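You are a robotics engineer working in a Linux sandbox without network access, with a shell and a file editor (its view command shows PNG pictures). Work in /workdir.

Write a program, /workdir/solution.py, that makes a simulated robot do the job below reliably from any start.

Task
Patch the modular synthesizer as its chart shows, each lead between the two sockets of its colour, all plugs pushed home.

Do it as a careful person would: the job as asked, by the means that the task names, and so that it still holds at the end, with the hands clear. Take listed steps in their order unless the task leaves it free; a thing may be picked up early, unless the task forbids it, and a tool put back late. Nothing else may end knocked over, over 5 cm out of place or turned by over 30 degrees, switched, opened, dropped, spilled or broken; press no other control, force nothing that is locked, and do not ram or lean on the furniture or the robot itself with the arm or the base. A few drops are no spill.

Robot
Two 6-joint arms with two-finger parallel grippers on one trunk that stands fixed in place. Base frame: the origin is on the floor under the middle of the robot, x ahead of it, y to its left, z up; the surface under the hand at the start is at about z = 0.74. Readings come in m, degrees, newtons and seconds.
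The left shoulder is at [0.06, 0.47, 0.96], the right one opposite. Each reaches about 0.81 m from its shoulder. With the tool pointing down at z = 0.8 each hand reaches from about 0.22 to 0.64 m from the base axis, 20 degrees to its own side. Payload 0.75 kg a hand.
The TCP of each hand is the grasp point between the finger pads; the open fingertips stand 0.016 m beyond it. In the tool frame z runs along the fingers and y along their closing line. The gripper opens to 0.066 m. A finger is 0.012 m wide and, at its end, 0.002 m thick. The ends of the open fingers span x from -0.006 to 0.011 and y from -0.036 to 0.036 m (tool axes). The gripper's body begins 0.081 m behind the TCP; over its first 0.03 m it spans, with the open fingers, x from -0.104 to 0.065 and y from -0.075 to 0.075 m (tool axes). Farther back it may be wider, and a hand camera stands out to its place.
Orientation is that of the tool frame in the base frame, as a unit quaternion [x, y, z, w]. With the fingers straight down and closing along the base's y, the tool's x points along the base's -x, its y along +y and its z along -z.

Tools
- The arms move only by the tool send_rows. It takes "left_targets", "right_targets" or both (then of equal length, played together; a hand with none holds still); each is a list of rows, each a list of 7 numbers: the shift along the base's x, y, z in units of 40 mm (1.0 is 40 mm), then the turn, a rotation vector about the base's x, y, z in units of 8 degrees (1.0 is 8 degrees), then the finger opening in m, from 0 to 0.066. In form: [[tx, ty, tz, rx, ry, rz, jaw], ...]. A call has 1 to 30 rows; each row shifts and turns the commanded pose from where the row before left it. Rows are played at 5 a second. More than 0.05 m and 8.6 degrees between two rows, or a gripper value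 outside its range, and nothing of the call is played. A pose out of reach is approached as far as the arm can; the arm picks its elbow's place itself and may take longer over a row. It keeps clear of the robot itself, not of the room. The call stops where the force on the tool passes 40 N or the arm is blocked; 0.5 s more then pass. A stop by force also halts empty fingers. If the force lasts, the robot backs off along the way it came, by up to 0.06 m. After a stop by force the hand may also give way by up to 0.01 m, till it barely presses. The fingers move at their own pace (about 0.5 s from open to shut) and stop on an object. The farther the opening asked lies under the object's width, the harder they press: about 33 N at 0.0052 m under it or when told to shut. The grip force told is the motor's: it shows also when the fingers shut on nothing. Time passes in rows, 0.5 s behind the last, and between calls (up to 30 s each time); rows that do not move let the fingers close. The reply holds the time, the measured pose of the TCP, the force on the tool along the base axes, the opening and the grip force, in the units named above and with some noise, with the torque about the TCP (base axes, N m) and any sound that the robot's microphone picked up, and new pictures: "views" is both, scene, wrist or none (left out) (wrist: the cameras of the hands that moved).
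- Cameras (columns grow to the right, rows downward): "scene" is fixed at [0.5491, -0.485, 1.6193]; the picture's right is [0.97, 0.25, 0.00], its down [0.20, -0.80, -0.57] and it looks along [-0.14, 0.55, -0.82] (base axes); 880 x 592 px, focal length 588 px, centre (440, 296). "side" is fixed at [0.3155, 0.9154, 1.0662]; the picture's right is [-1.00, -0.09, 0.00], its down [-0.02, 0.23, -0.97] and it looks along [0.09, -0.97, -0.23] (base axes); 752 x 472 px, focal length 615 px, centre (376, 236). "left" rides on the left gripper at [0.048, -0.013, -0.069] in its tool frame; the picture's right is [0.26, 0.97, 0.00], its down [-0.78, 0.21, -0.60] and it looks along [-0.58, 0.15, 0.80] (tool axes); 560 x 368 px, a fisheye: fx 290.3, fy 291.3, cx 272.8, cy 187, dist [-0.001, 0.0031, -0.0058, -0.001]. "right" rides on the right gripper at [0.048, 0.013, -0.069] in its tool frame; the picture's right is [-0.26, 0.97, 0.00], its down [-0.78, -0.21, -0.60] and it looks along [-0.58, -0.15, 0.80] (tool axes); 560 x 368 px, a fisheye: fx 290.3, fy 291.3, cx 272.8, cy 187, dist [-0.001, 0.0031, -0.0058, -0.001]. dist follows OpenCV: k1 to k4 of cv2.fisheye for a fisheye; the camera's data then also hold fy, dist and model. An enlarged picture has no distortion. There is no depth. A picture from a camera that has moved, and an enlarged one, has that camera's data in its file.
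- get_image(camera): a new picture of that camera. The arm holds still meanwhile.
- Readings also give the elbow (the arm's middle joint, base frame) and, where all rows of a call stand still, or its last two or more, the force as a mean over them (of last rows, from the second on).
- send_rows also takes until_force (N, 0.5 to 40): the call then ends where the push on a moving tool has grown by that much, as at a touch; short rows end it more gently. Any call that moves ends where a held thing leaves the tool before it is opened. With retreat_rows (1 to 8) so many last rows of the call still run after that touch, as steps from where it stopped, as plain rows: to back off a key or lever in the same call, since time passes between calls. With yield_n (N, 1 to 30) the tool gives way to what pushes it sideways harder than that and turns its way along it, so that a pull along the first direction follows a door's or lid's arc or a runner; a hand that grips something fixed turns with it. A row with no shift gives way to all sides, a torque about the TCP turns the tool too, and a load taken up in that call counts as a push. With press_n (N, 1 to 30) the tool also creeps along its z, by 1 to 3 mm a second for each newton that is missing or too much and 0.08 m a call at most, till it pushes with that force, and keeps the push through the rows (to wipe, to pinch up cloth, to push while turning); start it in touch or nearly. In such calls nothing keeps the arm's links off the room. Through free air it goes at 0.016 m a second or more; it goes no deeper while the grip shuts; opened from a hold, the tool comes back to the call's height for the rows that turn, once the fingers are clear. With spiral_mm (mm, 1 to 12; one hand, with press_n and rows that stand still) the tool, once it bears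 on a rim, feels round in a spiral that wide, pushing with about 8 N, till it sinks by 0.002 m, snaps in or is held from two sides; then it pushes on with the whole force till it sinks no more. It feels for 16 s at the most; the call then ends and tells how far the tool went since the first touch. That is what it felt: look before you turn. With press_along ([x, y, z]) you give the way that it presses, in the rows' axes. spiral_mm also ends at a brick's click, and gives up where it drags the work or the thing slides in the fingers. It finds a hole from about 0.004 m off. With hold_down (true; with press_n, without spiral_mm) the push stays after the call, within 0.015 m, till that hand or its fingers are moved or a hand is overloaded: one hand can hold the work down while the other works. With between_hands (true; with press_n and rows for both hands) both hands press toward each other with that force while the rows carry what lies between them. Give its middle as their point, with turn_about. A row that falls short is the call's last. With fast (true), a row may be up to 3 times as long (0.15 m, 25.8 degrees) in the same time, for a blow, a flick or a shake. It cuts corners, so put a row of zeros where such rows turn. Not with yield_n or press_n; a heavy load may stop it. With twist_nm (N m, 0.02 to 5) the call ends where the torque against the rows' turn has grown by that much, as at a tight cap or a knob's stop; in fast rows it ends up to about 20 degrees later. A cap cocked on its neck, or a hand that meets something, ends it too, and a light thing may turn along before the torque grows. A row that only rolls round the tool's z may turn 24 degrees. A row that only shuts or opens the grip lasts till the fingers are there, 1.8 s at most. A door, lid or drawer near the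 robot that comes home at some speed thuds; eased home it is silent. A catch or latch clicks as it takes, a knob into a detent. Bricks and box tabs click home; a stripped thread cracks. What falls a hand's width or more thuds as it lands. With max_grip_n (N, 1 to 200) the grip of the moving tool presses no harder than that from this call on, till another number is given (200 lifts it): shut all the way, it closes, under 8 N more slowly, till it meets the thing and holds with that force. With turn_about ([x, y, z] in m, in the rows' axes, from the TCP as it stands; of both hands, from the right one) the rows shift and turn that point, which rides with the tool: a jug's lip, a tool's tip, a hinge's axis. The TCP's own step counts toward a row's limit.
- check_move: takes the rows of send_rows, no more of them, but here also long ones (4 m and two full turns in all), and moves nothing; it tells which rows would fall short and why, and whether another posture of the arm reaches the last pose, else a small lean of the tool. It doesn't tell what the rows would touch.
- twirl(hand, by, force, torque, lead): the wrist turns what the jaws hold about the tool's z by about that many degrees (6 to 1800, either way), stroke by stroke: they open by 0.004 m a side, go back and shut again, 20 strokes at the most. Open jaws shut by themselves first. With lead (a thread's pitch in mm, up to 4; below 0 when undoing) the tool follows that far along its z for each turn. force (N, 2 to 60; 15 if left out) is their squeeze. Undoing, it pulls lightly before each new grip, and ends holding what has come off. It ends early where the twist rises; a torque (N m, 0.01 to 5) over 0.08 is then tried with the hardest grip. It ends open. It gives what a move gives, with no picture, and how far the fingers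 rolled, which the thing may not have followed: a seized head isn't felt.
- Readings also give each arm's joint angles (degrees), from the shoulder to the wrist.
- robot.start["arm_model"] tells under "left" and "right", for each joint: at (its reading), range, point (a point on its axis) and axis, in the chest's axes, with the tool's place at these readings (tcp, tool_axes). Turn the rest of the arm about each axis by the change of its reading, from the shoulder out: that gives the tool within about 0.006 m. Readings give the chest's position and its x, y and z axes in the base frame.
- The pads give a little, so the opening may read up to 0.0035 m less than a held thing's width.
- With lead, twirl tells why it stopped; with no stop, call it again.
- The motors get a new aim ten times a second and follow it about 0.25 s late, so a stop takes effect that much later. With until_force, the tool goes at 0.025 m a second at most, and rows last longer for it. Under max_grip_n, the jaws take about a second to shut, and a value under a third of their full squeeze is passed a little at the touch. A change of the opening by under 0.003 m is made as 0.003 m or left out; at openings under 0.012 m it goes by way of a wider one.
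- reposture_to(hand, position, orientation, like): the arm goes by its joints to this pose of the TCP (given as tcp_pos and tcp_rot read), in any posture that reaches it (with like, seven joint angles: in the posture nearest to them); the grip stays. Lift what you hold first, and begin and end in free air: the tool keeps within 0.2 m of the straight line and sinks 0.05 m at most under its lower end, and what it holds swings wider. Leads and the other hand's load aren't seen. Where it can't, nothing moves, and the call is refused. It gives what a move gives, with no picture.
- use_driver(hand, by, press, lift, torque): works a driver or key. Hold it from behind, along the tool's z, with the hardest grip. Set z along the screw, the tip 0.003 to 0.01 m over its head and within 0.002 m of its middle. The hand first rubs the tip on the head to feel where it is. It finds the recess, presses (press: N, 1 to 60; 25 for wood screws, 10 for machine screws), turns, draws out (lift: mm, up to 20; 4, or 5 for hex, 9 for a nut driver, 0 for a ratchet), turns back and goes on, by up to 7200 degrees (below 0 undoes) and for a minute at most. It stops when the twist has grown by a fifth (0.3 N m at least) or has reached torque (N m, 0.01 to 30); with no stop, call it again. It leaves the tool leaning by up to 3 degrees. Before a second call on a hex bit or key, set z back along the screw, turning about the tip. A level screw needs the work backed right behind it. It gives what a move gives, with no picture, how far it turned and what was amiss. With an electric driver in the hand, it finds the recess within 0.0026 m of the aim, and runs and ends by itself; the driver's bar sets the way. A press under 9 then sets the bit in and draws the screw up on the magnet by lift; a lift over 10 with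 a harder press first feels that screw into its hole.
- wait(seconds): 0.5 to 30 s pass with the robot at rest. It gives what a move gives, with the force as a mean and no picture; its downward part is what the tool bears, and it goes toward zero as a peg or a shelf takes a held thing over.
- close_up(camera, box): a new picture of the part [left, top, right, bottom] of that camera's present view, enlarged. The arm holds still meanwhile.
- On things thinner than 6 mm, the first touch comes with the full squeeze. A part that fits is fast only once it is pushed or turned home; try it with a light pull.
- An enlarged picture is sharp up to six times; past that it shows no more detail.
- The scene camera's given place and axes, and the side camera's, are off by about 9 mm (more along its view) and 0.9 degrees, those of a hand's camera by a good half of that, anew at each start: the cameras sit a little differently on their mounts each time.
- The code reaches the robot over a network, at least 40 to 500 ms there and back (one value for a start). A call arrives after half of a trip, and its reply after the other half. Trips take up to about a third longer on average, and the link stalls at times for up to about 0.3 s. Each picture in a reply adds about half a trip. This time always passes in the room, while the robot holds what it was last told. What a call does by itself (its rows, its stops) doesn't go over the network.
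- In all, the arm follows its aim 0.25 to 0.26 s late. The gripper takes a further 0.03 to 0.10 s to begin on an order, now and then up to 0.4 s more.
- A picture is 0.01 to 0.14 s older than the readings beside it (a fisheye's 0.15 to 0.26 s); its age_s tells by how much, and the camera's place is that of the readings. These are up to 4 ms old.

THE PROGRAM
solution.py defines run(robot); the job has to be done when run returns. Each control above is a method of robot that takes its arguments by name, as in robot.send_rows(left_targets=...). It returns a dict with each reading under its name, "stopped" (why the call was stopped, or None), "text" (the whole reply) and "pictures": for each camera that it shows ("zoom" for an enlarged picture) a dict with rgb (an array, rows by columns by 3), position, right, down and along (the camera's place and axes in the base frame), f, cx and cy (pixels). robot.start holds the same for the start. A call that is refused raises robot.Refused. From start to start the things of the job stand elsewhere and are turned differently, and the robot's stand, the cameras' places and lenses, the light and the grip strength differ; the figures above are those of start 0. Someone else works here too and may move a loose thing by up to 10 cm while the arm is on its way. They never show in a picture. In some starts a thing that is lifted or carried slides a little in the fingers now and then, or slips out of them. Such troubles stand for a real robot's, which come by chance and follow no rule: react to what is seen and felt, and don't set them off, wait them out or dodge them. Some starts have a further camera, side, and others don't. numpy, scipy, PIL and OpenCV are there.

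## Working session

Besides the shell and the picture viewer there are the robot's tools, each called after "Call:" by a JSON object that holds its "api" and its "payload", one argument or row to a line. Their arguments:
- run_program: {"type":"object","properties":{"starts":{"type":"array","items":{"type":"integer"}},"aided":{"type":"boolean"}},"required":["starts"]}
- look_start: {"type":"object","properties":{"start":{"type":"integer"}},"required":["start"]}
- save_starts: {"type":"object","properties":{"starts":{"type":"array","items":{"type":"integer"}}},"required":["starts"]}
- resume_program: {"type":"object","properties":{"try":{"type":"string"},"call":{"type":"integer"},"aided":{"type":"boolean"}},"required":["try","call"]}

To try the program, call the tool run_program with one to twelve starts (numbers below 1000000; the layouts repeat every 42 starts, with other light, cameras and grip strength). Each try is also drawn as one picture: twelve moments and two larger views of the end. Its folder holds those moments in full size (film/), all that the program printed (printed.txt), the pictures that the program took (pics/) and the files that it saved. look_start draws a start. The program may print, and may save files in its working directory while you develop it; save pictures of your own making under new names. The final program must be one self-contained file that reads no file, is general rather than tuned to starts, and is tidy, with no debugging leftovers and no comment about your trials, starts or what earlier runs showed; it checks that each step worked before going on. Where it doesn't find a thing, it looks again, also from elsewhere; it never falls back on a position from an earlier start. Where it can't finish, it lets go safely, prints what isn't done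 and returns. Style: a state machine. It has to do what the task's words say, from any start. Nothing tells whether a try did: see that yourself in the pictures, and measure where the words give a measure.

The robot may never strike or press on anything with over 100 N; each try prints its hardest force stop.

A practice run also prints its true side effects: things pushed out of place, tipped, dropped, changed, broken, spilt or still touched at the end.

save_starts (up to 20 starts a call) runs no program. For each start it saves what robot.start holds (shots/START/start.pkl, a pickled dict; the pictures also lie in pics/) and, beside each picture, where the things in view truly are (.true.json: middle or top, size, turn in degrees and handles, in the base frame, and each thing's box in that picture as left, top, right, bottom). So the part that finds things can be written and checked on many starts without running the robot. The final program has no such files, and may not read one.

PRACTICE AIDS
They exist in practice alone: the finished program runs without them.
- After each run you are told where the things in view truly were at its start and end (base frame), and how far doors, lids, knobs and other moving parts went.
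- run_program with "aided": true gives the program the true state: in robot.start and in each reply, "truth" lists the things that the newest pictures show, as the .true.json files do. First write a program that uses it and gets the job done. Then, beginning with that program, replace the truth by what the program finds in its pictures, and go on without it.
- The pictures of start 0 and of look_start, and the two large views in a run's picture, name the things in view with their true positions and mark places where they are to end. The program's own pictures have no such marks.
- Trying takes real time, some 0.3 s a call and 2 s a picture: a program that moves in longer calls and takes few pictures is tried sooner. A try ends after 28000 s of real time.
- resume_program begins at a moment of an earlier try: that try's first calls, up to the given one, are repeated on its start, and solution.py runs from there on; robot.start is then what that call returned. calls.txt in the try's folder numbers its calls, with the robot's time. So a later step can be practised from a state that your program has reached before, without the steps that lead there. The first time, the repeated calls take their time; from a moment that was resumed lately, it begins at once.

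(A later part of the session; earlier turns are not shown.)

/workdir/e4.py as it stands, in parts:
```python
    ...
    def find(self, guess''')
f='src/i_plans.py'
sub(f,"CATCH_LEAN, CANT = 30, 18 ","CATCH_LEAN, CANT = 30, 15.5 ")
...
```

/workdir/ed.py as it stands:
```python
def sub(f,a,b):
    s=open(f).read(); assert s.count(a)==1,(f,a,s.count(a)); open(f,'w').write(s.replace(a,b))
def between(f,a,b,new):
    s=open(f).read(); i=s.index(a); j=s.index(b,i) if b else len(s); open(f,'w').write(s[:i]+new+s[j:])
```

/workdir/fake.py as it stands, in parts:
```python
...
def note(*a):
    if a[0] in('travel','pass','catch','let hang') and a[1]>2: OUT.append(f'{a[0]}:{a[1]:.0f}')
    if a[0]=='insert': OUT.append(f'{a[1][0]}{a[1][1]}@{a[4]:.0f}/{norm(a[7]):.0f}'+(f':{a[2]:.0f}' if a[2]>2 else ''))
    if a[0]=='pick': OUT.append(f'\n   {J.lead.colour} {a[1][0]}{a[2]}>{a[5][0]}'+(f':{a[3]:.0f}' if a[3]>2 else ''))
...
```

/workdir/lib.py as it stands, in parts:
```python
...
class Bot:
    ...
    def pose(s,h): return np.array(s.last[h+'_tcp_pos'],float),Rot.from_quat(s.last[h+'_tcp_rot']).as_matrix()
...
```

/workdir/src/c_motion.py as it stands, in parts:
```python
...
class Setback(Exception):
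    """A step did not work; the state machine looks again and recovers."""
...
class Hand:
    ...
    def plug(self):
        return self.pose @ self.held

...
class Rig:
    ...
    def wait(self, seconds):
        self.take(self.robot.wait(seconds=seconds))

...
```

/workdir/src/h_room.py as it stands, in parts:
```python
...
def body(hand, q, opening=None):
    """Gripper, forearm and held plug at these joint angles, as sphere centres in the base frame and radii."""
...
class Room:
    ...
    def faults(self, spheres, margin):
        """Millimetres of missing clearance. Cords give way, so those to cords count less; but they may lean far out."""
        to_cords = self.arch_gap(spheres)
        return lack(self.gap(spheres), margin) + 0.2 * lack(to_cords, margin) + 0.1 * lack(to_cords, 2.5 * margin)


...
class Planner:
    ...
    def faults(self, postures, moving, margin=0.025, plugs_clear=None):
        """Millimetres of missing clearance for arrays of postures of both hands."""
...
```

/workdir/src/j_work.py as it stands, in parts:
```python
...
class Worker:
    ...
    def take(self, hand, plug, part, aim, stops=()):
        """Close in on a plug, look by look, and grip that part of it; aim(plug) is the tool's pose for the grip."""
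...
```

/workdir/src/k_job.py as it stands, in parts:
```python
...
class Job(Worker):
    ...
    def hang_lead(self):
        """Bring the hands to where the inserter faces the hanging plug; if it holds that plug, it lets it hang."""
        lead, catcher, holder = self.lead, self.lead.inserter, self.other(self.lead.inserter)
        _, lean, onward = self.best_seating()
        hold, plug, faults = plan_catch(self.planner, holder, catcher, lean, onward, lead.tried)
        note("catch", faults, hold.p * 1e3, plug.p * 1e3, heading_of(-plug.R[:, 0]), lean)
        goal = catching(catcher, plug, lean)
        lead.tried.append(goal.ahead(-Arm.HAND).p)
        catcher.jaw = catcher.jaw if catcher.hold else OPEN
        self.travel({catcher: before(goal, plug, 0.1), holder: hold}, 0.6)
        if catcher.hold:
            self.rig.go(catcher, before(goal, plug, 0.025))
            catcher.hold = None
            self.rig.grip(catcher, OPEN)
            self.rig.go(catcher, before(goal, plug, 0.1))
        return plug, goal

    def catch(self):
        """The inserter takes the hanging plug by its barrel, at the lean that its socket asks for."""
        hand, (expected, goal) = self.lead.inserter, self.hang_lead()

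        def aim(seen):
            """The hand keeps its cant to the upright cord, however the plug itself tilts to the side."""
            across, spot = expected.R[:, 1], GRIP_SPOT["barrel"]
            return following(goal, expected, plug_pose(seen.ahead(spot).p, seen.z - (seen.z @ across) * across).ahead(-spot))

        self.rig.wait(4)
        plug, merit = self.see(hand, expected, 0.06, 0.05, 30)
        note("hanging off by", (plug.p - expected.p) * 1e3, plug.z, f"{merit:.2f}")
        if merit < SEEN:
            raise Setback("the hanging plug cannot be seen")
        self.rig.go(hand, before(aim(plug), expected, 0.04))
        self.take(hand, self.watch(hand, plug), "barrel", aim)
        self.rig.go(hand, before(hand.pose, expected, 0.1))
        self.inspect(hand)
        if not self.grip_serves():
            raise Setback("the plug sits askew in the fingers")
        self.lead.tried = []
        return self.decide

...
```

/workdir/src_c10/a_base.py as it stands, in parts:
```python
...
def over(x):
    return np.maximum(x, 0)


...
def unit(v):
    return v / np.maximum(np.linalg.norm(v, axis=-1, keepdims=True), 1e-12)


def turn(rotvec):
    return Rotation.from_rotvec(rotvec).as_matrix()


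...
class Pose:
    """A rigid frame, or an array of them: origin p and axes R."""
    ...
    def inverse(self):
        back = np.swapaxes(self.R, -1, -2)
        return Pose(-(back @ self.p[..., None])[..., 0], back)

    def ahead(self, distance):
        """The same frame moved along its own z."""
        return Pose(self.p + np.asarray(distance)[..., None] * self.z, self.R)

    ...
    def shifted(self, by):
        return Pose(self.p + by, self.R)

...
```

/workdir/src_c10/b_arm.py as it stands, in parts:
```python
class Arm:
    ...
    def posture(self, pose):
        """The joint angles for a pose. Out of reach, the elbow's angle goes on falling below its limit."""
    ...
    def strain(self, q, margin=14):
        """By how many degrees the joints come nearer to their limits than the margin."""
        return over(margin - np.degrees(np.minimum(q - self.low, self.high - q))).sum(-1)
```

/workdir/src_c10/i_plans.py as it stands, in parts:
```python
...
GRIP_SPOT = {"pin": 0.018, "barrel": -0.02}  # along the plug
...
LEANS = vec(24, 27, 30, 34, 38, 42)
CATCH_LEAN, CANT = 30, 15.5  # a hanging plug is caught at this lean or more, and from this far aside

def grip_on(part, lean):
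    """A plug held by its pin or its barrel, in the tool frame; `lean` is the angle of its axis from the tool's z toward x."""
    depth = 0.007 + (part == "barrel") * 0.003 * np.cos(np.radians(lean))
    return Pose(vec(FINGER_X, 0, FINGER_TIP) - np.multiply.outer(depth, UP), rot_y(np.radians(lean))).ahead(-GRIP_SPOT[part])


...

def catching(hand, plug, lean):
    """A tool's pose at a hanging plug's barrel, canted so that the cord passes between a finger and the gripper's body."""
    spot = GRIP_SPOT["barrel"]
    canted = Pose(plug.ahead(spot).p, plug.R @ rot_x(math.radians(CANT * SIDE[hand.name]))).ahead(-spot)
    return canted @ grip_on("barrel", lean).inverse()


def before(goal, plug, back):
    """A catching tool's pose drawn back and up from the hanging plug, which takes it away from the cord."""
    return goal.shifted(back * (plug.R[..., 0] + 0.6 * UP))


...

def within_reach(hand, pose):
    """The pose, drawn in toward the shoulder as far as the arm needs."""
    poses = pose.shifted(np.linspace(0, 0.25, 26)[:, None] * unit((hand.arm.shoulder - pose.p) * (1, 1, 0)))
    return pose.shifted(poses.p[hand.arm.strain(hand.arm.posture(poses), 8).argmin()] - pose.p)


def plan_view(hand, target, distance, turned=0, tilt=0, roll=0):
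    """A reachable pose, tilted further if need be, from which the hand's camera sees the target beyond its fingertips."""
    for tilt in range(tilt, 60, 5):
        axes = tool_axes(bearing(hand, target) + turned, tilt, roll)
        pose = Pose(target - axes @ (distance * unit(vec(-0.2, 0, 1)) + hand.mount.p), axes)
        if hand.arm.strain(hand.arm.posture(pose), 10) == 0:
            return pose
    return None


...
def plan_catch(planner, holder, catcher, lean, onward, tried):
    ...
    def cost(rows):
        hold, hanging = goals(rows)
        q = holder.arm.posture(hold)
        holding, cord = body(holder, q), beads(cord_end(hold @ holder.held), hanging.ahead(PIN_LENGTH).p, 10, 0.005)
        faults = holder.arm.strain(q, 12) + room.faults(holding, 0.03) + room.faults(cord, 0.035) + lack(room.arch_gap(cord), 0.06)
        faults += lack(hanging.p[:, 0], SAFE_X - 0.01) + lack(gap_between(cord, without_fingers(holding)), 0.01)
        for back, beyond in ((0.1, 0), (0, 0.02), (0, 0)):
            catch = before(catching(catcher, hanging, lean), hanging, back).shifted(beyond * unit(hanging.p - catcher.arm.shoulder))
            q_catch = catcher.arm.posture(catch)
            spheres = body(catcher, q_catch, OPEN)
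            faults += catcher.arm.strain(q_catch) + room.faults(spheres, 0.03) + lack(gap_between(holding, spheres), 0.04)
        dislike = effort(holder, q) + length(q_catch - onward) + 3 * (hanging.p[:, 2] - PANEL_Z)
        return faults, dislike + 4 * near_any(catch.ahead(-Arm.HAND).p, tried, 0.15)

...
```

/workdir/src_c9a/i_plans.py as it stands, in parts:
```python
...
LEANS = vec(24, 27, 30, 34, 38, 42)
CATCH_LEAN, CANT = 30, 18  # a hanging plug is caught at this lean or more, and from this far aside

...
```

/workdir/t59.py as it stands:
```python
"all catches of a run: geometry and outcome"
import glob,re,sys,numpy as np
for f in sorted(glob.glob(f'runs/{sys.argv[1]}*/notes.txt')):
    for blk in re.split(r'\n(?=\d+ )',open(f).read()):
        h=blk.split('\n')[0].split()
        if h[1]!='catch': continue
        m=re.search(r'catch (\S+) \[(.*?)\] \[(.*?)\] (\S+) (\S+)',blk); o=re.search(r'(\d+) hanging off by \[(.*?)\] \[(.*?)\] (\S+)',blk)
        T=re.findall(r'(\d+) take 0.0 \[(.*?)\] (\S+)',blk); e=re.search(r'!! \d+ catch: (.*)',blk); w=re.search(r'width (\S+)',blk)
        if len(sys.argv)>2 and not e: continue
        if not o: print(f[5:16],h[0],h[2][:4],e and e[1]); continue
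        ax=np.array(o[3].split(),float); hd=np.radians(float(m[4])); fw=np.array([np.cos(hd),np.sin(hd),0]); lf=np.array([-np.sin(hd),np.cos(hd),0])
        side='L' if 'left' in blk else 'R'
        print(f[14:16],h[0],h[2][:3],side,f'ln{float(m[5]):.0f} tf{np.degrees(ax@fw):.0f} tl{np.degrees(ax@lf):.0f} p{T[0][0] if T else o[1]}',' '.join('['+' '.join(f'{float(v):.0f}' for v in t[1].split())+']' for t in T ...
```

```bash
cd /workdir && python3 t59.py 033 | head -120
```

```text
16 54 pin R ln30 tf-4 tl-1 p20 [1 -0 1] 12.6 
16 173 pur L ln30 tf-1 tl-6 p68 [16 7 -7] [13 4 -3] [16 -4 -3]  !!d does not get at the barrel
16 192 pur L ln30 tf-2 tl-5 p77 [16 2 -2] [20 -1 -4]  !!ft hand cannot reach its aim
16 209 pur L ln30 tf3 tl-4 p85 [16 10 -2] [15 12 -1] [10 5 6]  !!d does not get at the barrel
16 231 pur L ln30 tf4 tl-4 p94 [20 10 -6] [16 11 2] [16 2 4]  !!d does not get at the barrel
16 279 whi L ln34 tf0 tl4 p113 [-4 4 1] [6 -3 7] [3 3 -1] 12.6 
16 400 ora R ln30 tf5 tl-2 p157 [1 -3 1] 12.8 
21 65 whi L ln30 tf4 tl5 p23 [4 2 -1] [-0 -1 1] 12.5 
21 197 pur R ln30 tf-6 tl-3 p72 [-2 -1 -2] 12.2 
21 323 ora R ln30 tf-7 tl-1 p116 [0 -2 -1] 12.5 
21 431 red L ln30 tf2 tl-5 p153 [15 1 -6] [14 9 -2] [11 -4 2]  !!d does not get at the barrel
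21 450 red L ln30 tf3 tl-4 p161 [17 6 -9] [12 13 -3] [6 -1 2]  !!d does not get at the barrel
21 470 red L ln30 tf-1 tl-6 p172 [4 2 -2] [5 8 -8] [-2 1 -0] 12.2 
21 588 yel L ln30 tf-5 tl-1 p212 [7 3 4] [6 4 -3] [1 2 0] 12.5 
21 699 blu L ln30 tf-4 tl-2 p253 [-1 2 2] [2 -3 -2] [1 -0 2] 12.8 
21 810 pin R ln30 tf-6 tl-2 p291 [2 1 -0] 12.2 
22 60 pur R ln30 tf2 tl-5 p20 [3 -1 1] [1 1 1] 12.6 
22 171 whi R ln30 tf3 tl3 p63 [2 0 1] 12.6 
22 286 pin R ln30 tf-1 tl-5 p98 [1 1 3] [-0 -3 -3] [-1 1 0] 12.6 
22 419 ora R ln30 tf-1 tl5 p140   !!ht hand cannot reach its aim
22 433 ora R ln30 tf-2 tl4 p146   !!ht hand cannot reach its aim
22 449 ora R ln30 tf5 tl4 p160 [-1 -0 -4] [0 -1 -3] [0 2 -0] 12.6 
22 552 red L ln30 tf2 tl-1 p193 [17 -3 -9] [20 -7 -4] [16 0 -2]  !!d does not get at the barrel
22 571 red L ln30 tf4 tl3 p203 [4 -2 1] [-0 2 0] 0.0 !! left hand missed the barrel
22 594 red L ln30 tf2 tl0 p211 [20 2 -4] [16 -2 0] [14 -6 -1]  !!d does not get at the barrel
22 615 red L ln30 tf-4 tl1 p223 [13 12 0] [5 14 8] [4 16 11]  !!d does not get at the barrel
22 663 red L ln30 tf-0 tl-3 p236 [1 1 -1] 12.6 
22 779 yel L ln30 tf-4 tl-4 p276 [5 9 2] [-0 6 -1] [0 6 -2]  !!d does not get at the barrel
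22 800 yel L ln30 tf-2 tl-4 p284 [10 11 -2] [4 10 -0] [4 6 0] 12.6 
22 919 blu L ln34 tf-3 tl-4 p329 [6 7 -0] [2 4 1] [2 1 0] 12.6 
22 988 blu L ln34 tf14 tl4 p360 [4 1 -8] [6 2 -5] [3 5 -2] 12.6 
23 60 whi L ln30 tf-4 tl-2 p20 [3 7 0] [-1 7 1] [-3 2 9]  !!d does not get at the barrel
23 79 whi L ln30 tf-3 tl-1 p28 [9 4 -1] [1 1 5] [2 8 -3]  !!d does not get at the barrel
23 98 whi L ln30 tf-5 tl1 p36 [-1 -2 1] 12.7 
23 232 pur R ln30 tf1 tl-5 p89 [-0 0 -3] [1 -0 1] 12.7 
23 346 pin R ln30 tf2 tl-5 p132 [3 -1 1] [1 -0 1] 12.7 
24 70 pur L ln30 tf6 tl1 p26 [4 2 -1] [-2 -2 2] 12.3 
24 186 whi R ln34 tf-2 tl5 p67 [4 -3 0] [3 -1 -0] [4 0 -2] 12.6 
24 327 pin R ln30 tf-5 tl1 p111 [1 0 2] [2 -2 0] [1 -2 2] 12.6 
24 435 ora R ln30 tf-2 tl6 p151 [28 -1 -12] [12 -8 3] [0 1 0] 0.0 !!right hand missed the barrel
24 456 ora R ln30 tf-1 tl3 p164 [-3 1 -5] [5 -3 -3] [5 1 -3] 12.6 
24 576 red L ln30 tf3 tl-4 p203 [3 -1 2] [2 1 0] [2 1 -1] 12.6 
24 672 yel L ln30 tf-0 tl5 p236 [4 -0 3] [3 0 0] [1 0 1] 12.6 
24 781 blu L ln30 tf-3 tl-5 p275 [-4 11 -1] [-6 12 -3] [-10 3 3]  !!d does not get at the barrel
24 800 blu L ln30 tf-2 tl-6 p283 [11 4 -1] [19 -2 2]  !!ft hand cannot reach its aim
24 816 blu L ln30 tf2 tl-5 p290 [21 12 -8] [-14 14 -3] [2 1 1] 0.0 !! left hand missed the barrel
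24 837 blu L ln30 tf0 tl-7 p299 [7 5 -0] [10 8 -5] [1 8 -2]  !!d does not get at the barrel
24 879 blu L ln30 tf-2 tl-4 p312 [3 2 -2] [1 4 -0] [-2 5 1] 12.6 
25 60 whi L ln30 tf-4 tl2 p20 [4 3 1] [-1 -1 0] 12.8 
25 194 pur R ln30 tf-2 tl-4 p72 [3 3 2] [1 0 1] 12.5 
25 290 pin R ln30 tf-2 tl-4 p106 [1 -0 0] 12.8 
25 436 ora R ln30 tf-5 tl2 p161 [3 -4 3] [0 2 1] 12.3 
25 541 red L ln30 tf4 tl3 p198 [3 1 2] [-1 0 -0] 12.8 
25 666 yel L ln30 tf-4 tl-4 p242 [3 4 -0] [4 1 1] [3 1 1] 11.4 
25 695 yel L ln30 tf9 tl15 p248   !!ft hand cannot reach its aim
25 710 yel L ln30 tf13 tl16 p257 [-1 -2 1] 12.5 
25 812 blu L ln30 tf-3 tl3 p293 [0 -0 -0] 12.5 
26 54 pur R ln30 tf-6 tl1 p21 [1 -8 3] [-4 -8 1] [-4 0 6]  !!d does not get at the barrel
26 72 pur R ln30 tf9 tl-14 p25   !!hanging plug is out of sight
26 84 pur R ln30 tf-10 tl-8 p37 [-0 -1 1] 12.3 
26 209 whi R ln30 tf6 tl2 p83 [-1 -0 2] [5 -1 4] [4 -1 3] 12.6 
26 309 pin R ln30 tf-0 tl-4 p118 [2 -1 2] [-1 0 -1] 12.6 
26 422 ora R ln30 tf1 tl6 p157 [19 -3 -10] [20 -7 -8] [9 -2 4]  !!d does not get at the barrel
26 441 ora R ln30 tf5 tl3 p167 [13 -10 -12] [5 -12 -3] [2 -17 -2]  !!d does not get at the barrel
26 465 ora R ln30 tf-2 tl7 p177 [12 -6 -3] [-10 -11 -4] [-13 -12 -0]  !!d does not get at the barrel
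26 488 ora R ln30 tf-5 tl8 p186 [-2 -2 -0] 12.3 
26 593 red L ln30 tf3 tl-3 p222 [30 2 -9] [0 0 2] [1 1 1] 0.0 !! left hand missed the barrel
26 616 red L ln30 tf-5 tl-7 p233 [-15 16 1] [2 -2 2] [-5 5 1] 12.3 
26 677 red L ln30 tf5 tl14 p257 [5 18 -5] [2 -1 1] 0.0 !! left hand missed the barrel
26 698 red L ln30 tf1 tl12 p265 [0 13 -2] [-2 9 2] [-6 14 1]  !!d does not get at the barrel
26 739 red L ln30 tf4 tl11 p278 [16 -1 -6] [4 9 -0] [-0 -2 1] 9.5 !! left hand missed the barrel
26 760 red L ln30 tf2 tl13 p286 [17 5 -9] [1 -1 0] 12.6 
26 851 yel L ln30 tf-3 tl-4 p318 [2 14 -1] [-7 12 0] [-7 10 -5]  !!d does not get at the barrel
26 872 yel L ln30 tf-4 tl-4 p329 [9 11 -0] [5 7 1] [2 1 3] 12.6 
26 980 blu R ln30 tf-3 tl3 p366 [4 -6 3] [-4 -8 2] [-4 -6 -4]  !!d does not get at the barrel
27 57 whi L ln30 tf-4 tl-2 p20 [7 6 1] [3 9 1] [1 5 -0] 12.5 
27 154 pur R ln30 tf-0 tl-5 p54 [-1 2 4] [3 -5 2] [-2 4 -8]  !!d does not get at the barrel
27 173 pur R ln30 tf1 tl-5 p62 [2 -0 2] [0 -2 0] 12.3 
27 277 pin R ln30 tf-0 tl-7 p99 [4 -1 1] [2 -10 1] [-2 1 2] 12.5 
27 398 ora R ln30 tf-6 tl5 p144 [2 -4 1] [2 1 -0] [1 -0 -1] 12.5 
27 509 red L ln30 tf-0 tl-6 p182 [22 4 -2] [21 1 -3] [0 1 1] 0.0 !! left hand missed the barrel
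27 530 red L ln30 tf-2 tl-5 p191 [19 8 -2] [1 1 -0] 10.1 !! left hand missed the barrel
27 552 red L ln30 tf-0 tl-5 p198 [17 4 -11] [2 -1 1] [0 1 -0] 0.0 !! left hand missed the barrel
27 573 red L ln30 tf-2 tl-4 p206 [18 -0 -7] [2 0 2] [-11 9 4]  !!d does not get at the barrel
27 613 red L ln30 tf2 tl-3 p221 [17 16 -7] [15 10 -5] [0 8 5]  !!d does not get at the barrel
27 634 red L ln30 tf1 tl-5 p230 [21 10 -9] [16 10 -3] [10 10 2]  !!d does not get at the barrel
27 655 red L ln30 tf-3 tl-4 p238 [6 3 2] [4 2 0] [3 -1 -3] 12.5 
27 766 yel L ln30 tf-3 tl-4 p278 [16 13 -10] [0 13 3] [-6 3 -2]  !!d does not get at the barrel
27 787 yel L ln30 tf-5 tl-4 p287 [7 12 2] [3 3 -3] [4 7 -5]  !!d does not get at the barrel
27 808 yel L ln30 tf-2 tl-5 p297 [10 13 -8] [-2 9 1] [0 4 -4]  !!d does not get at the barrel
27 833 yel L ln30 tf-2 tl-5 p307 [12 15 0] [-7 10 -6] [-10 15 -8]  !!d does not get at the barrel
28 60 whi L ln30 tf4 tl6 p21 [2 -1 -1] [0 2 -1] 12.5 
28 131 whi L ln30 tf5 tl4 p53 [6 -1 1] [1 -0 2] [0 -0 2] 12.5 
28 233 pur R ln34 tf-1 tl-5 p89 [2 -3 1] 12.5 
28 327 pin R ln30 tf-4 tl-4 p121 [-0 3 -0] 12.2 
28 454 ora R ln30 tf-5 tl2 p167 [0 -1 -2] 12.5 
28 575 red L ln30 tf1 tl-5 p210 [14 -2 -4] [19 -7 -4] [14 2 4]  !!d does not get at the barrel
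28 594 red L ln30 tf1 tl-5 p218 [21 2 -7] [16 4 -1] [19 -8 -2]  !!d does not get at the barrel
28 613 red L ln30 tf3 tl-4 p226 [19 0 -12] [1 1 -0] 0.0 !! left hand missed the barrel
28 631 red L ln30 tf1 tl-9 p234 [20 -12 -7] [0 0 -2] 0.0 !! left hand missed the barrel
28 673 red R ln30 tf8 tl6 p242   !! hanging plug cannot be seen
28 679 red R ln30 tf4 tl-2 p244   !! hanging plug cannot be seen
28 684 red L ln30 tf6 tl-1 p251 [-1 1 -0] 12.5 
28 782 yel L ln30 tf-6 tl-1 p284 [3 6 3] [9 -2 -6] [0 2 2] 12.2 
28 897 blu L ln30 tf-3 tl-4 p325 [5 1 2] [3 1 0] [1 -0 -2] 12.5 
29 80 whi L ln34 tf3 tl5 p32 [3 2 3] [-1 -0 -1] 12.6 
29 204 pur R ln34 tf1 tl-7 p81 [0 -1 4] [2 -2 2] [1 -1 2] 12.6 
29 302 pin R ln30 tf1 tl-6 p115 [2 3 1] 12.6 
29 440 ora R ln30 tf-2 tl6 p164   !!ht hand cannot reach its aim
29 454 ora R ln30 tf-1 tl5 p176 [-7 -15 5] [1 1 0] 12.6 
29 564 red L ln30 tf3 tl-5 p214 [22 4 -16] [23 5 -7] [15 6 2]  !!d does not get at the barrel
29 583 red L ln30 tf-6 tl-5 p227 [19 5 -13] [0 0 1] 0.0 !! left hand missed the barrel
29 612 red L ln30 tf-2 tl-1 p236 [9 14 -11] [3 -1 0] [2 -0 0] 12.6 
29 788 yel L ln30 tf-3 tl-5 p286 [3 -0 0] [-1 -1 -0] 12.3 !!ug sits askew in the fingers
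29 809 yel L ln30 tf-3 tl6 p296 [13 13 -7] [5 13 2] [-2 10 4]  !!d does not get at the barrel
29 835 yel L ln30 tf0 tl6 p304 [18 13 -6] [9 14 1] [8 10 1]  !!d does not get at the barrel
49 54 pin R ln30 tf1 tl-5 p20 [2 -1 1] [-0 -0 0] 12.7 
49 135 pin R ln30 tf14 tl22 p52   !! hanging plug cannot be seen
49 144 pin R ln30 tf5 tl1 p62 [-0 2 -1] 12.7 
49 280 pur L ln30 tf-3 tl-4 p114 [4 5 -1] [-2 6 -3] [-4 5 0] 12.5 
```

```bash
cd /workdir && python3 t59.py 032 | head -120
```

```text
10 57 whi L ln34 tf1 tl5 p24 [1 3 3] [4 -0 2] [2 1 4]  !!d does not get at the barrel
10 76 whi L ln34 tf6 tl3 p32 [4 1 -0] [0 -0 1] 13.0 
10 197 pur R ln30 tf-5 tl3 p76 [-1 -0 3] [1 -1 3] [2 -4 1] 13.0 
10 306 pin R ln30 tf-2 tl5 p115 [-0 2 1] 13.0 
10 407 ora R ln30 tf4 tl1 p151 [0 -3 1] [2 1 -0] 12.6 
10 518 red L ln30 tf-1 tl-6 p190 [3 0 -1] [5 -4 -1] [-3 -1 5]  !!d does not get at the barrel
10 537 red L ln30 tf-1 tl-7 p199 [6 6 3] [8 -3 -2] [3 0 0] 12.6 
10 639 yel L ln30 tf-3 tl3 p235 [3 2 -0] [0 -1 1] 13.0 
10 749 blu L ln30 tf3 tl-4 p276 [-1 2 -1] 12.6 
11 59 whi L ln30 tf-4 tl0 p21 [1 1 1] 12.6 
11 184 pur R ln30 tf-6 tl-2 p73 [2 2 -3] [2 0 -1] 12.6 
11 280 pin R ln30 tf-5 tl-1 p104 [1 2 1] 12.6 
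11 378 ora L ln30 tf4 tl3 p139 [2 2 1] [2 -0 -0] 12.6 
11 501 red L ln30 tf-3 tl-5 p185 [2 0 2] [-1 1 -2] [-0 0 1] 12.6 
11 599 yel L ln30 tf-5 tl-2 p219 [4 -2 -2] [-2 2 2] 12.0 
11 710 blu L ln30 tf-5 tl-2 p259 [-1 3 -0] 12.6 
12 58 pin R ln30 tf-3 tl-4 p20 [4 -3 4] [-0 2 0] 12.5 
12 200 pur L ln30 tf2 tl4 p79 [3 0 -0] [-0 1 1] 12.9 
12 298 whi L ln30 tf-4 tl1 p116 [2 -2 -0] [-1 1 1] 12.9 
12 399 ora L ln38 tf-6 tl3 p154 [2 0 4] [3 1 4] [4 2 3] 12.9 
12 509 red L ln30 tf3 tl-5 p194 [8 -2 -6] [9 1 -6] [-4 7 0]  !!d does not get at the barrel
12 530 red L ln30 tf4 tl-4 p203 [3 6 -2] [9 14 -8] [3 7 -3]  !!d does not get at the barrel
12 553 red R ln30 tf-9 tl-5 p207   !! hanging plug cannot be seen
12 558 red R ln30 tf1 tl-0 p209   !! hanging plug cannot be seen
12 583 red L ln30 tf-3 tl4 p220 [3 2 5] [0 -1 -0] 12.9 
12 691 yel L ln30 tf3 tl4 p258 [3 -0 3] [1 1 2] [-0 0 0] 12.5 
12 799 blu L ln30 tf-5 tl-3 p298 [-3 3 1] [0 -2 0] 12.5 
13 55 whi L ln30 tf3 tl5 p19 [3 -1 0] [0 0 1] 12.8 
13 156 ora L ln30 tf-5 tl3 p56 [-1 2 3] [0 -2 2] [0 -2 2] 12.6 
13 285 red L ln30 tf-2 tl-5 p103 [4 1 4] [1 1 2] 12.6 
13 389 yel L ln30 tf1 tl6 p140 [3 1 2] [1 -0 0] 12.4 
13 494 blu L ln30 tf-6 tl-3 p178 [-2 0 -2] [1 0 0] 12.6 
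13 588 pur R ln38 tf-4 tl-4 p210 [2 4 2] [3 -1 -0] [-2 1 0] 12.6 
13 688 pin R ln30 tf-0 tl5 p246 [-9 6 8] [2 -8 -0] [3 -1 2] 12.6 
14 59 whi L ln30 tf4 tl5 p20 [4 2 2] [0 -1 -0] 12.2 
14 235 pur R ln38 tf-5 tl-4 p93 [2 1 1] [2 -0 0] 12.4 
14 330 pin R ln30 tf1 tl-5 p126 [3 1 3] [-0 -2 -1] 12.4 
14 423 ora L ln34 tf1 tl4 p158 [3 2 2] [-4 -3 -3] [0 -1 1] 12.2 
14 568 red L ln30 tf6 tl3 p210 [4 1 0] [1 -1 1] 12.4 
14 666 yel L ln30 tf0 tl6 p245 [3 -2 2] [1 -1 0] 12.6 
14 770 blu L ln30 tf3 tl-6 p282 [0 0 -4] [1 4 -2] [-2 5 -1] 12.6 
15 56 pur R ln30 tf1 tl-5 p21 [3 0 2] [0 -0 0] 12.7 
15 156 whi L ln38 tf1 tl5 p60 [3 2 0] [-1 1 1] 12.4 
15 253 pin R ln30 tf1 tl-5 p95 [2 -1 1] [0 -1 -0] 12.4 
15 358 ora R ln30 tf5 tl3 p133 [-2 -1 -1] [0 2 -1] 12.7 
15 402 ora R ln30 tf18 tl-14 p151 [2 -5 1] [0 3 -1] [-0 -1 1] 12.7 
15 512 red L ln30 tf5 tl2 p190 [2 2 2] 12.7 
15 611 yel L ln30 tf-6 tl-1 p225 [3 2 3] [-0 1 -1] 12.7 
15 713 blu L ln30 tf-2 tl-5 p261 [1 2 1] 12.7 
17 54 pin R ln30 tf3 tl-5 p20 [1 -2 -1] 12.6 
17 126 pin R ln30 tf-0 tl1 p55 [4 -2 1] [4 0 2] [-1 -1 1] 13.0 
17 221 pin R ln30 tf15 tl11 p92 [-1 1 -0] 12.6 
17 357 pur L ln30 tf5 tl2 p147 [5 1 1] [-0 -1 1] 12.6 
17 465 whi L ln30 tf1 tl5 p190 [0 2 5] [3 1 3] [1 -1 1] 12.2 
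17 641 ora L ln38 tf-1 tl5 p260 [1 2 2] [-0 -2 -0] 12.6 
17 758 red L ln30 tf-0 tl-6 p303 [6 -3 -0] [-4 -0 4] [-2 8 0]  !!d does not get at the barrel
17 777 red L ln30 tf3 tl-3 p314 [6 6 -6] [4 16 -7] [2 12 -10]  !!d does not get at the barrel
17 802 red L ln30 tf2 tl-3 p322 [-2 -1 4] [-3 2 7] [6 2 -2]  !!d does not get at the barrel
17 821 red L ln30 tf3 tl-2 p330 [-2 -5 9] [12 8 -7] [-8 -7 7]  !!d does not get at the barrel
17 859 red L ln30 tf3 tl2 p343 [4 2 -1] [1 -1 1] 12.6 
17 951 yel L ln30 tf2 tl5 p374 [3 1 3] [0 -0 1] 12.6 
17 1060 blu L ln30 tf-2 tl-5 p414 [3 -2 2] [2 1 5] [-1 3 2] 12.6 
18 97 whi R ln30 tf7 tl-1 p41 [2 0 0] 12.7 
18 222 ora R ln30 tf5 tl3 p91 [-4 1 -4] [1 5 -3] [-1 -0 2] 9.9 !!right hand missed the barrel
18 247 ora R ln30 tf7 tl1 p99 [0 -2 -1] 12.7 
18 362 red L ln30 tf-0 tl-6 p140 [5 1 -1] [2 0 1] [2 -1 0] 12.7 
18 468 yel L ln30 tf-2 tl4 p177 [2 0 0] 12.7 
18 569 blu R ln30 tf1 tl-5 p214 [2 -1 1] [1 -1 -0] 12.6 
18 661 pur R ln30 tf-4 tl2 p246 [2 -2 1] 12.7 
18 832 pin R ln30 tf-0 tl-5 p308 [2 1 0] [-0 -2 -0] 12.7 
19 72 whi L ln30 tf6 tl3 p24 [3 -0 0] [-0 0 0] 12.9 
19 190 pur R ln34 tf-4 tl-5 p70 [1 0 4] [-0 -3 -4] [-2 1 -2] 12.6 
19 297 pin R ln30 tf0 tl-6 p108 [0 0 -2] 12.6 
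19 393 ora L ln30 tf5 tl3 p142 [2 2 2] [-0 -1 -2] 12.6 
19 536 red L ln30 tf2 tl-5 p186 [5 2 -3] [1 5 -5] [-4 5 -2] 9.9 !! left hand missed the barrel
19 558 red L ln30 tf0 tl-5 p194 [4 -2 3] [4 1 2] [3 2 2] 12.4 
19 682 yel L ln30 tf7 tl4 p236 [-1 -1 -1] 12.2 
19 785 blu L ln30 tf-5 tl-2 p272 [-1 3 3] [3 1 1] [1 -1 1] 12.6 
20 66 pur L ln30 tf2 tl5 p26 [3 1 -1] [-2 -2 1] 12.6 
20 184 whi R ln30 tf6 tl-0 p74 [-2 -0 -1] [1 2 -1] 12.6 
20 285 pin R ln30 tf-1 tl-5 p110 [1 2 2] [2 -1 -0] 12.6 
20 401 ora R ln30 tf3 tl5 p153 [9 2 -8] [3 -1 1] [0 -3 3] 12.6 
20 508 red L ln30 tf2 tl2 p191 [2 0 1] [-0 0 1] 12.6 
20 601 yel L ln30 tf-3 tl1 p222 [2 0 -1] [1 -0 -0] 12.6 
20 703 blu L ln34 tf-4 tl-4 p258 [-0 3 1] 12.6 
21 82 red L ln30 tf1 tl-6 p29 [4 -0 -2] [5 1 -3] [1 1 2] 12.5 
21 292 ora R ln30 tf1 tl5 p104 [3 -0 3] [1 -1 1] 12.5 
21 388 yel L ln30 tf2 tl6 p137 [-0 -1 -1] 12.8 
21 507 blu L ln30 tf-4 tl-3 p181 [-2 3 -0] [1 -1 -1] 12.8 
21 678 whi R ln34 tf0 tl6 p241 [4 -3 -3] [-2 -1 0] 12.8 
9/ 57 whi L ln30 tf2 tl6 p22 [2 1 -1] 12.7 
9/ 156 pur R ln30 tf-5 tl-3 p59 [2 1 2] [1 -2 -2] 12.6 
9/ 255 pin R ln30 tf-1 tl-5 p94 [2 1 1] [-0 -1 1] 12.7 
9/ 368 ora R ln30 tf1 tl5 p136 [8 -2 -7] [6 -5 -3] [0 -6 -1] 12.7 
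9/ 482 red L ln30 tf0 tl-6 p175 [5 4 0] [2 7 -3] [-4 11 -2]  !!d does not get at the barrel
9/ 501 red L ln30 tf-1 tl-5 p183 [2 0 2] [-1 -1 -0] 12.3 
9/ 593 yel L ln30 tf-6 tl-0 p214 [2 1 3] [-1 2 -1] 12.7 
9/ 696 blu L ln30 tf-6 tl-2 p250 [-2 4 3] [2 -0 -0] [-1 0 1] 12.3 
```

```bash
cd /workdir && cp -r src src_c11 && cat > e1.py <<'EOF'
from ed import *
sub('src/i_plans.py','CATCH_LEAN, CANT = 30, 15.5','CATCH_LEAN, CANT = 30, 18')
between('src/i_plans.py','def catching(hand, plug, lean):','def before(','''def catching(plug, lean, side):
    """A tool's pose at a hanging plug's barrel, canted to one side so that the cord passes by the gripper's body."""
    spot = GRIP_SPOT["barrel"]
    canted = Pose(plug.ahead(spot).p, plug.R @ rot_x(math.radians(CANT * side))).ahead(-spot)
    return canted @ grip_on("barrel", lean).inverse()


''')
between('src/i_plans.py','def within_reach(hand, pose):','def plan_view(','''def within_reach(hand, pose):
    """The pose, drawn in toward the shoulder and tipped down as far as the arm needs."""
    inward = unit((hand.arm.shoulder - pose.p) * (1, 1, 0))
    shifts, tips = np.array(list(itertools.product(np.linspace(0, 0.25, 26), np.linspace(0, 0.6, 16)))).T
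    poses = Pose(pose.p + np.outer(shifts, inward), turn(np.outer(tips, np.cross(inward, UP))) @ pose.R)
    q = hand.arm.posture(poses)
    return poses[(hand.arm.strain(q, 8) + 20 * shifts + 10 * tips + 10 * over(np.abs(q[:, 3] - hand.q[3]) - 1)).argmin()]


''')
EOF
cat ed.py; python3 e1.py; sed -n '/^def plan_catch/,/^def over_socket/p' src/i_plans.py | head -5; grep -n "catching\|within_reach" src/*.py; cat fake.py
```

```text
def sub(f,a,b):
    s=open(f).read(); assert s.count(a)==1,(f,a,s.count(a)); open(f,'w').write(s.replace(a,b))
def between(f,a,b,new):
    s=open(f).read(); i=s.index(a); j=s.index(b,i) if b else len(s); open(f,'w').write(s[:i]+new+s[j:])
def plan_catch(planner, holder, catcher, lean, onward, tried):
    """The holder's pose, the plug that hangs from it (turned as it is to be caught), and the plan's faults.

    The catcher's posture is to be near the one that it goes on to, its wrist away from the places tried in vain.
    """
src/i_plans.py:33:def catching(plug, lean, side):
src/i_plans.py:41:    """A catching tool's pose drawn back and up from the hanging plug, which takes it away from the cord."""
src/i_plans.py:72:def within_reach(hand, pose):
src/i_plans.py:182:            catch = before(catching(catcher, hanging, lean), hanging, back).shifted(beyond * unit(hanging.p - catcher.arm.shoulder))
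src/j_work.py:132:        self.rig.go(hand, within_reach(hand, hand.pose.ahead(-back)))
src/j_work.py:184:            steps = [within_reach(hand, low.shifted(part * way)) for part in np.linspace(0, 1, 2 + int(norm(way) / 0.03))]
src/k_job.py:195:        self.rig.go(hand, within_reach(hand, hand.pose.shifted(0.05 * UP)))
src/k_job.py:197:            self.rig.go(hand, within_reach(hand, hand.pose.shifted(vec(over(SAFE_X - hand.pose.p[0]), 0, 0.27))), speed=0.7)
src/k_job.py:217:        goal = catching(catcher, plug, lean)
src/k_job.py:265:                self.travel({hand: within_reach(hand, high.shifted(beyond))}, 0.6)
"offline kinematic check of the planning over many layouts"
import dev,json,sys
from dbg import *
dev.DEV_CHART=[('purple',((2,0),(3,2))),('red',((0,0),(1,1))),('yellow',((0,1),(1,2))),('blue',((0,2),(2,2))),('white',((1,0),(3,1))),('orange',((2,1),(4,2))),('pink',((3,0),(4,1)))]
dev.JOB_PATIENCE=10
OUT=[]
def note(*a):
    if a[0] in('travel','pass','catch','let hang') and a[1]>2: OUT.append(f'{a[0]}:{a[1]:.0f}')
    if a[0]=='insert': OUT.append(f'{a[1][0]}{a[1][1]}@{a[4]:.0f}/{norm(a[7]):.0f}'+(f':{a[2]:.0f}' if a[2]>2 else ''))
    if a[0]=='pick': OUT.append(f'\n   {J.lead.colour} {a[1][0]}{a[2]}>{a[5][0]}'+(f':{a[3]:.0f}' if a[3]>2 else ''))
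dev.note=note
class FRig(Rig):
    def play(s,paths):
        for h,p in paths.items():
            st=h.arm.strain(np.array(p),2).max()
            if st>0: OUT.append(f'LIMIT{st:.0f}')
            h.q=p[-1]; h.pose=h.arm.forward(h.q); h.width=h.width if h.hold else h.jaw
    def wait(s,t): pass
    def grip(s,h,o,rows=1): h.jaw=o; h.width=o
    def push_down(s,h,pose,f):
        s.go(h,h.pose.shifted((PANEL_Z-h.plug.p[2])*UP)); s.snapped=True
class F(Job):
    def __init__(s,n,rng):
        st=pickle.load(open(f'shots/{n%30}/start.pkl','rb')); super().__init__(NS(start=st,Refused=KeyError)); s.rig.__class__=FRig; s.rng=rng
        s.room.panel=Pose((rng.uniform(.35,.51),rng.uniform(-.12,.04),PANEL_Z),rot_z(math.radians(rng.uniform(-9,9))))
        s.plugs={}
        for c,x,side in(('red',-.1,1),('blue',-.03,1),('purple',.05,1),('pink',.15,1),('yellow',-.1,-1),('white',.0,-1),('orange',.1,-1)):
            p=s.room.panel.world(vec(x+rng.uniform(-.04,.04),side*rng.uniform(.2,.28),0)); p[0]=np.clip(p[0],.24,.64); p[2]=.747; ax=compass(-90*side+rng.uniform(-35,35))
            s.plugs[c]=[(plug_pose(p+k*.02*np.cross(UP,ax),ax),.8) for k in(1,-1)]
    def step(s,state):
        try: return state()
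        except Setback as e: OUT.append(f'!!{state.__name__}:{e}'); raise
    def calibrate(s): 
        s.park(*s.hands); s.leads=[Lead(*e) for e in dev.DEV_CHART]
        s.room.chart=Pose(s.room.panel.world(vec(s.rng.uniform(.275,.35),s.rng.uniform(-.02,.14),0.02)),rot_z(s.rng.uniform(-.19,.19))@rot_y(-CHART_SLOPE)); s.surveyed=True; return s.choose_lead
    def find_lead(s):
        f=s.plugs[s.lead.colour]; place=f[0][0].p; hand=min(s.hands,key=lambda h:norm(place-h.arm.shoulder)); s.park(s.other(hand)); hand.jaw=OPEN
        s.travel({hand:plan_view(hand,place,0.28)}); return NS(clutter=lambda p:0*p[...,0]),f
    def jog(s,p,d,a): return plug_pose(p.p+s.rng.normal(size=3)*d,turn(s.rng.normal(size=3)*math.radians(a))@p.z)
    def see(s,hand,guess,reach,*a,**k): return (s.jog(guess,0.015,4) if reach>0.05 else s.jog(guess,0.0005,0.5)),1
    def see_held(s,hand,holder): return s.jog(holder.plug,0.005,2)
    def inspect(s,*a): pass
    def watch(s,hand,plug): return plug
    def take(s,hand,plug,part,*a,**k):
        g=s.rig.grip
        def grip(h,o,rows=1): h.jaw=0; h.width=0.0047 if part=='pin' else 0.0125
        s.rig.grip=grip
        try: super().take(hand,plug,part,*a,**k)
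        finally: del s.rig.grip
        hand.held=swivelled(hand.held,s.rng.normal()*2)
    def sight_socket(s,hand,panel,socket): return panel,hand.plug.ahead(PIN_LENGTH).p-panel.world(SOCKETS[socket]),2
    def cord_at_pin(s,h): return False
if __name__=='__main__':
    import io
    for n in range(int(sys.argv[1]),int(sys.argv[2])):
        t=time.time(); J=F(n,np.random.default_rng(n)); OUT.clear()
        with contextlib.redirect_stdout(io.StringIO()): J.run()
        txt=' '.join(OUT)
        if len(sys.argv)<4: txt=' '.join(l for l in txt.split('\n') if ':' in l or 'LIMIT' in l)
        print(n,np.round(J.room.panel.p[:2],2),len(J.room.seated),f'{time.time()-t:.0f}s',txt,flush=True)
```

```bash
cd /workdir && sed -n '/^250 /,$p' runs/033_start16/notes.txt | grep -v "watch\|take " | tail -n +1 | cut -c1-170 | head -150; grep -n "^[0-9!]" runs/033_start16/notes.txt | cut -c1-110
```

```text
1:0 calibrate  t=0 real=0
4:15 survey  t=16 real=18
15:36 read_chart  t=72 real=78
17:39 pick pink t=81 real=87
26:54 catch pink t=125 real=181
35:69 insert pink t=162 real=234
38:72 find_hole pink t=170 real=252
60:93 push_home pink t=188 real=293
62:103 hand_over pink t=203 real=315
70:114 insert pink t=221 real=348
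73:119 find_hole pink t=236 real=373
87:132 push_home pink t=247 real=400
89:142 pick purple t=262 real=418
97:156 hand_back purple t=292 real=454
107:173 catch purple t=318 real=496
116:!! 190 catch: the left hand does not get at the barrel
117:192 recover purple t=357 real=550
118:192 catch purple t=357 real=550
127:!! 207 catch: the left hand cannot reach its aim
128:209 recover purple t=395 real=604
129:209 catch purple t=395 real=604
139:!! 228 catch: the left hand does not get at the barrel
140:230 recover purple t=441 real=678
141:231 catch purple t=443 real=680
151:!! 250 catch: the left hand does not get at the barrel
152:252 recover purple t=488 real=767
153:252 lay_down purple t=488 real=767
154:259 pick white t=514 real=805
164:279 catch white t=563 real=879
175:299 insert white t=602 real=968
177:!! 302 insert: the left hand did not arrive
178:304 recover white t=617 real=1008
179:304 insert white t=617 real=1008
182:307 find_hole white t=629 real=1039
196:320 push_home white t=641 real=1083
198:330 hand_over white t=655 real=1116
208:343 insert white t=681 real=1165
211:348 find_hole white t=696 real=1190
227:363 push_home white t=708 real=1222
230:374 pick orange t=727 real=1245
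238:388 hand_back orange t=755 real=1277
246:400 catch orange t=778 real=1316
255:415 insert orange t=818 real=1371
258:419 find_hole orange t=832 real=1397
270:430 push_home orange t=841 real=1429
273:441 hand_over orange t=860 real=1465
281:453 insert orange t=882 real=1507
284:458 find_hole orange t=900 real=1544
300:473 push_home orange t=913 real=1577
303:484 pick purple t=932 real=1606
307:!! 492 pick: the purple plug is not where it was expected
308:494 recover purple t=957 real=1635
309:501 pick purple t=967 real=1640
312:!! 509 pick: the purple plug is not where it was expected
313:511 recover purple t=993 real=1663
314:518 pick purple t=1004 real=1668
331:!! 561 pick: the purple lead is nowhere to be seen
332:563 recover purple t=1137 real=1803
333:563 pick purple t=1137 real=1803
336:!! 569 pick: the purple plug is not where it was expected
337:571 recover purple t=1158 real=1825
338:576 pick purple t=1166 real=1828
343:!! 589 pick: the purple plug is not where it was expected
344:591 recover purple t=1212 real=1871
345:596 pick purple t=1220 real=1876
348:!! 603 pick: the purple plug is not where it was expected
349:605 recover purple t=1243 real=1897
350:610 pick purple t=1251 real=1901
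356:!! 625 pick: the purple plug is not where it was expected
357:627 recover purple t=1302 real=1952
```

```bash
cd /workdir && cat > e2.py <<'EOF'
from ed import *
sub('src/i_plans.py','''        for back, beyond in ((0.1, 0), (0, 0.02), (0, 0)):
            catch = before(catching(catcher, hanging, lean), hanging, back).shifted(beyond * unit(hanging.p - catcher.arm.shoulder))
''','''        for side, (back, beyond) in itertools.product((-1, 1), ((0.1, 0), (0, 0.02), (0, 0))):
            catch = before(catching(hanging, lean, side * SIDE[catcher.name]), hanging, back)
            catch = catch.shifted(beyond * unit(hanging.p - catcher.arm.shoulder))
''')
sub('src/i_plans.py','faults += catcher.arm.strain(q_catch) + room.faults(spheres, 0.03)','faults += catcher.arm.strain(q_catch, 18) + room.faults(spheres, 0.03)')
sub('src/k_job.py','goal = catching(catcher, plug, lean)','goal = catching(plug, lean, SIDE[catcher.name])')
sub('src/k_job.py','''        return plug, goal

''','''        return plug, lean

''')
between('src/k_job.py','        hand, (expected, goal) = self.lead.inserter','        self.take(hand, self.watch','''        hand, (expected, lean) = self.lead.inserter, self.hang_lead()
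        self.rig.wait(4)
        plug, merit = self.see(hand, expected, 0.06, 0.05, 30)
        note("hanging off by", (plug.p - expected.p) * 1e3, plug.z, f"{merit:.2f}")
        if merit < SEEN:
            raise Setback("the hanging plug cannot be seen")
        side = np.sign(plug.z @ expected.R[:, 1] + 0.025 * SIDE[hand.name])  # the cord bulges to the other side
        note("side", side * SIDE[hand.name])
        aim = functools.partial(following, catching(expected, lean, side), expected)
        self.rig.go(hand, before(aim(plug), expected, 0.1), before(aim(plug), expected, 0.04))
''')
EOF
python3 e2.py; sed -n 89,155p runs/033_start16/notes.txt | cut -c1-150; sed -n 303,357p runs/033_start16/notes.txt | cut -c1-200; python3 pics.py 4 400 033_16:pk:50-105
```

```text
142 pick purple t=262 real=418
    52 lying [552 282 746 -79.8 46.0]
    52 pick left barrel 0.0 inserter left ((2, 0), (3, 2))
    53 take 55.0 [-5.6 1.7 -54.0] 0.98
    54 take 20.0 [0.7 -0.7 -21.8] 0.89
    55 take 0.0 [-0.49 0.58 -0.97] 0.76
    55 width 12.4
    56 held left [-16.3 0.3 10.8] -90.2 0.55 12.4
156 hand_back purple t=292 real=454
    57 held left [-16.3 0.3 10.8] -90.1 0.55 12.4
    57 pass 0.0 [381 76.7 1265] [0.03 -0.72 0.70]
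    58 seen off by [-3.5 -3.6 1.0] 1.6
    59 take 20.0 [-1.8 -1.6 -19.3] 0.86
    60 take 0.0 [-2.4 -1.5 0.4] 0.73
    61 take 0.0 [-2.6 2.2 -0.8] 0.68
    62 take 0.0 [-2.1 0.8 -1.1] 0.73
    62 width 4.9
    63 held right [-11.5 0.1 12.0] 101.3 0.14 4.9
173 catch purple t=318 real=496
    63 catch 0.0 [460 -13.8 1294] [482 49.9 967] -42.4 30.0
    64 hanging off by [0.3 -0.5 -5.1] [-0.08 -0.06 -1.00] 0.95
    65 watch [0.00 0.00 0.00] 0.84
    66 watch [0.48 -0.50 0.57] 0.95
    67 watch [0.96 -0.72 0.23] 0.96
    68 take 0.0 [16.3 7.2 -6.7] 0.90
    69 take 0.0 [13.2 4.2 -2.9] 0.86
    70 take 0.0 [15.6 -4.0 -2.8] 0.86
!! 190 catch: the left hand does not get at the barrel
192 recover purple t=357 real=550
192 catch purple t=357 real=550
    71 catch 0.0 [344 -128 1319] [380 -72.6 990] -49.0 30.0
    72 hanging off by [4.9 3.5 21.8] [-0.09 -0.03 -1.00] 1.02
    73 watch [0.00 0.00 0.00] 1.05
    74 watch [-1.02 -0.65 0.51] 1.04
    75 watch [-1.7 -0.9 0.5] 1.06
    76 watch [-0.42 -0.02 -0.10] 1.04
    77 take 0.0 [16.2 2.5 -2.4] 0.93
    78 take 0.0 [20.4 -0.7 -3.8] 0.99
!! 207 catch: the left hand cannot reach its aim
209 recover purple t=395 real=604
209 catch purple t=395 real=604
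    79 catch 0.0 [267 -130 1178] [324 -106 844] -67.4 30.0
    80 hanging off by [11.2 -15.3 9.8] [-0.05 -0.07 -1.00] 1.13
    81 watch [0.00 0.00 0.00] 1.15
    82 watch [-1.04 -0.47 -1.03] 1.18
    83 watch [-0.96 -0.27 -0.69] 1.18
    84 watch [-0.13 0.18 -0.07] 1.16
    85 take 0.0 [16.4 10.1 -2.4] 1.12
    86 take 0.0 [15.3 11.9 -1.2] 1.15
    87 take 0.0 [9.6 4.8 6.3] 0.97
!! 228 catch: the left hand does not get at the barrel
230 recover purple t=441 real=678
231 catch purple t=443 real=680
    88 catch 0.0 [239 -24.7 1181] [315 31.2 896] -50.0 30.0
    89 hanging off by [12.1 -3.5 7.0] [-0.01 -0.09 -1.00] 0.94
    90 watch [0.00 0.00 0.00] 0.98
    91 watch [-2.2 -0.1 1.0] 0.99
    92 watch [-0.98 0.33 1.00] 1.00
    93 watch [0.27 0.11 0.17] 0.98
    94 take 0.0 [20.3 9.5 -5.8] 0.95
    95 take 0.0 [16.0 11.0 1.5] 0.75
    96 take 0.0 [16.4 2.4 4.2] 0.93
!! 250 catch: the left hand does not get at the barrel
252 recover purple t=488 real=767
252 lay_down purple t=488 real=767
259 pick white t=514 real=805
   100 lying
484 pick purple t=932 real=1606
   182 lying [547 -150 748 -124 74.2] [394 -43.7 748 -126 69.9]
   183 lying [535 -157 748 -95.9 50.0]
   183 pick right pin 0.0 inserter left ((2, 0), (3, 2))
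!! 492 pick: the purple plug is not where it was expected
494 recover purple t=957 real=1635
501 pick purple t=967 real=1640
   186 lying [535 -154 748 -95.3 51.2]
   186 pick right pin 0.0 inserter left ((2, 0), (3, 2))
!! 509 pick: the purple plug is not where it was expected
511 recover purple t=993 real=1663
518 pick purple t=1004 real=1668
   189 lying
   190 lying
   191 lying [548 -147 748 -122 68.1] [496 -187 821 -123 48.5]
   192 lying
   193 lying
   194 lying [535 -140 750 -92.8 62.2] [523 -186 822 -94.1 48.9]
   195 lying
   196 lying
   197 lying
   198 lying
   199 lying
   200 lying
   201 lying
   202 lying
   203 lying
   204 lying
!! 561 pick: the purple lead is nowhere to be seen
563 recover purple t=1137 real=1803
563 pick purple t=1137 real=1803
   206 lying [535 -157 748 -97.5 48.7]
   206 pick right pin 0.0 inserter left ((2, 0), (3, 2))
!! 569 pick: the purple plug is not where it was expected
571 recover purple t=1158 real=1825
576 pick purple t=1166 real=1828
   209 lying
   210 lying [391 -83.3 749 114 62.0]
   211 lying [391 -55.4 747 -165 46.0]
   211 pick right pin 0.5 inserter left ((2, 0), (3, 2))
!! 589 pick: the purple plug is not where it was expected
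591 recover purple t=1212 real=1871
596 pick purple t=1220 real=1876
   214 lying [388 -54.8 747 -157 45.7]
   214 pick right pin 0.1 inserter left ((2, 0), (3, 2))
!! 603 pick: the purple plug is not where it was expected
605 recover purple t=1243 real=1897
610 pick purple t=1251 real=1901
   217 lying
   218 lying
   219 lying [547 -147 748 -122 67.0] [496 -187 822 -122 53.0]
   220 lying [535 -156 748 -93.2 48.9]
   220 pick right pin 0.0 inserter left ((2, 0), (3, 2))
!! 625 pick: the purple plug is not where it was expected
627 recover purple t=1302 real=1952
8
```

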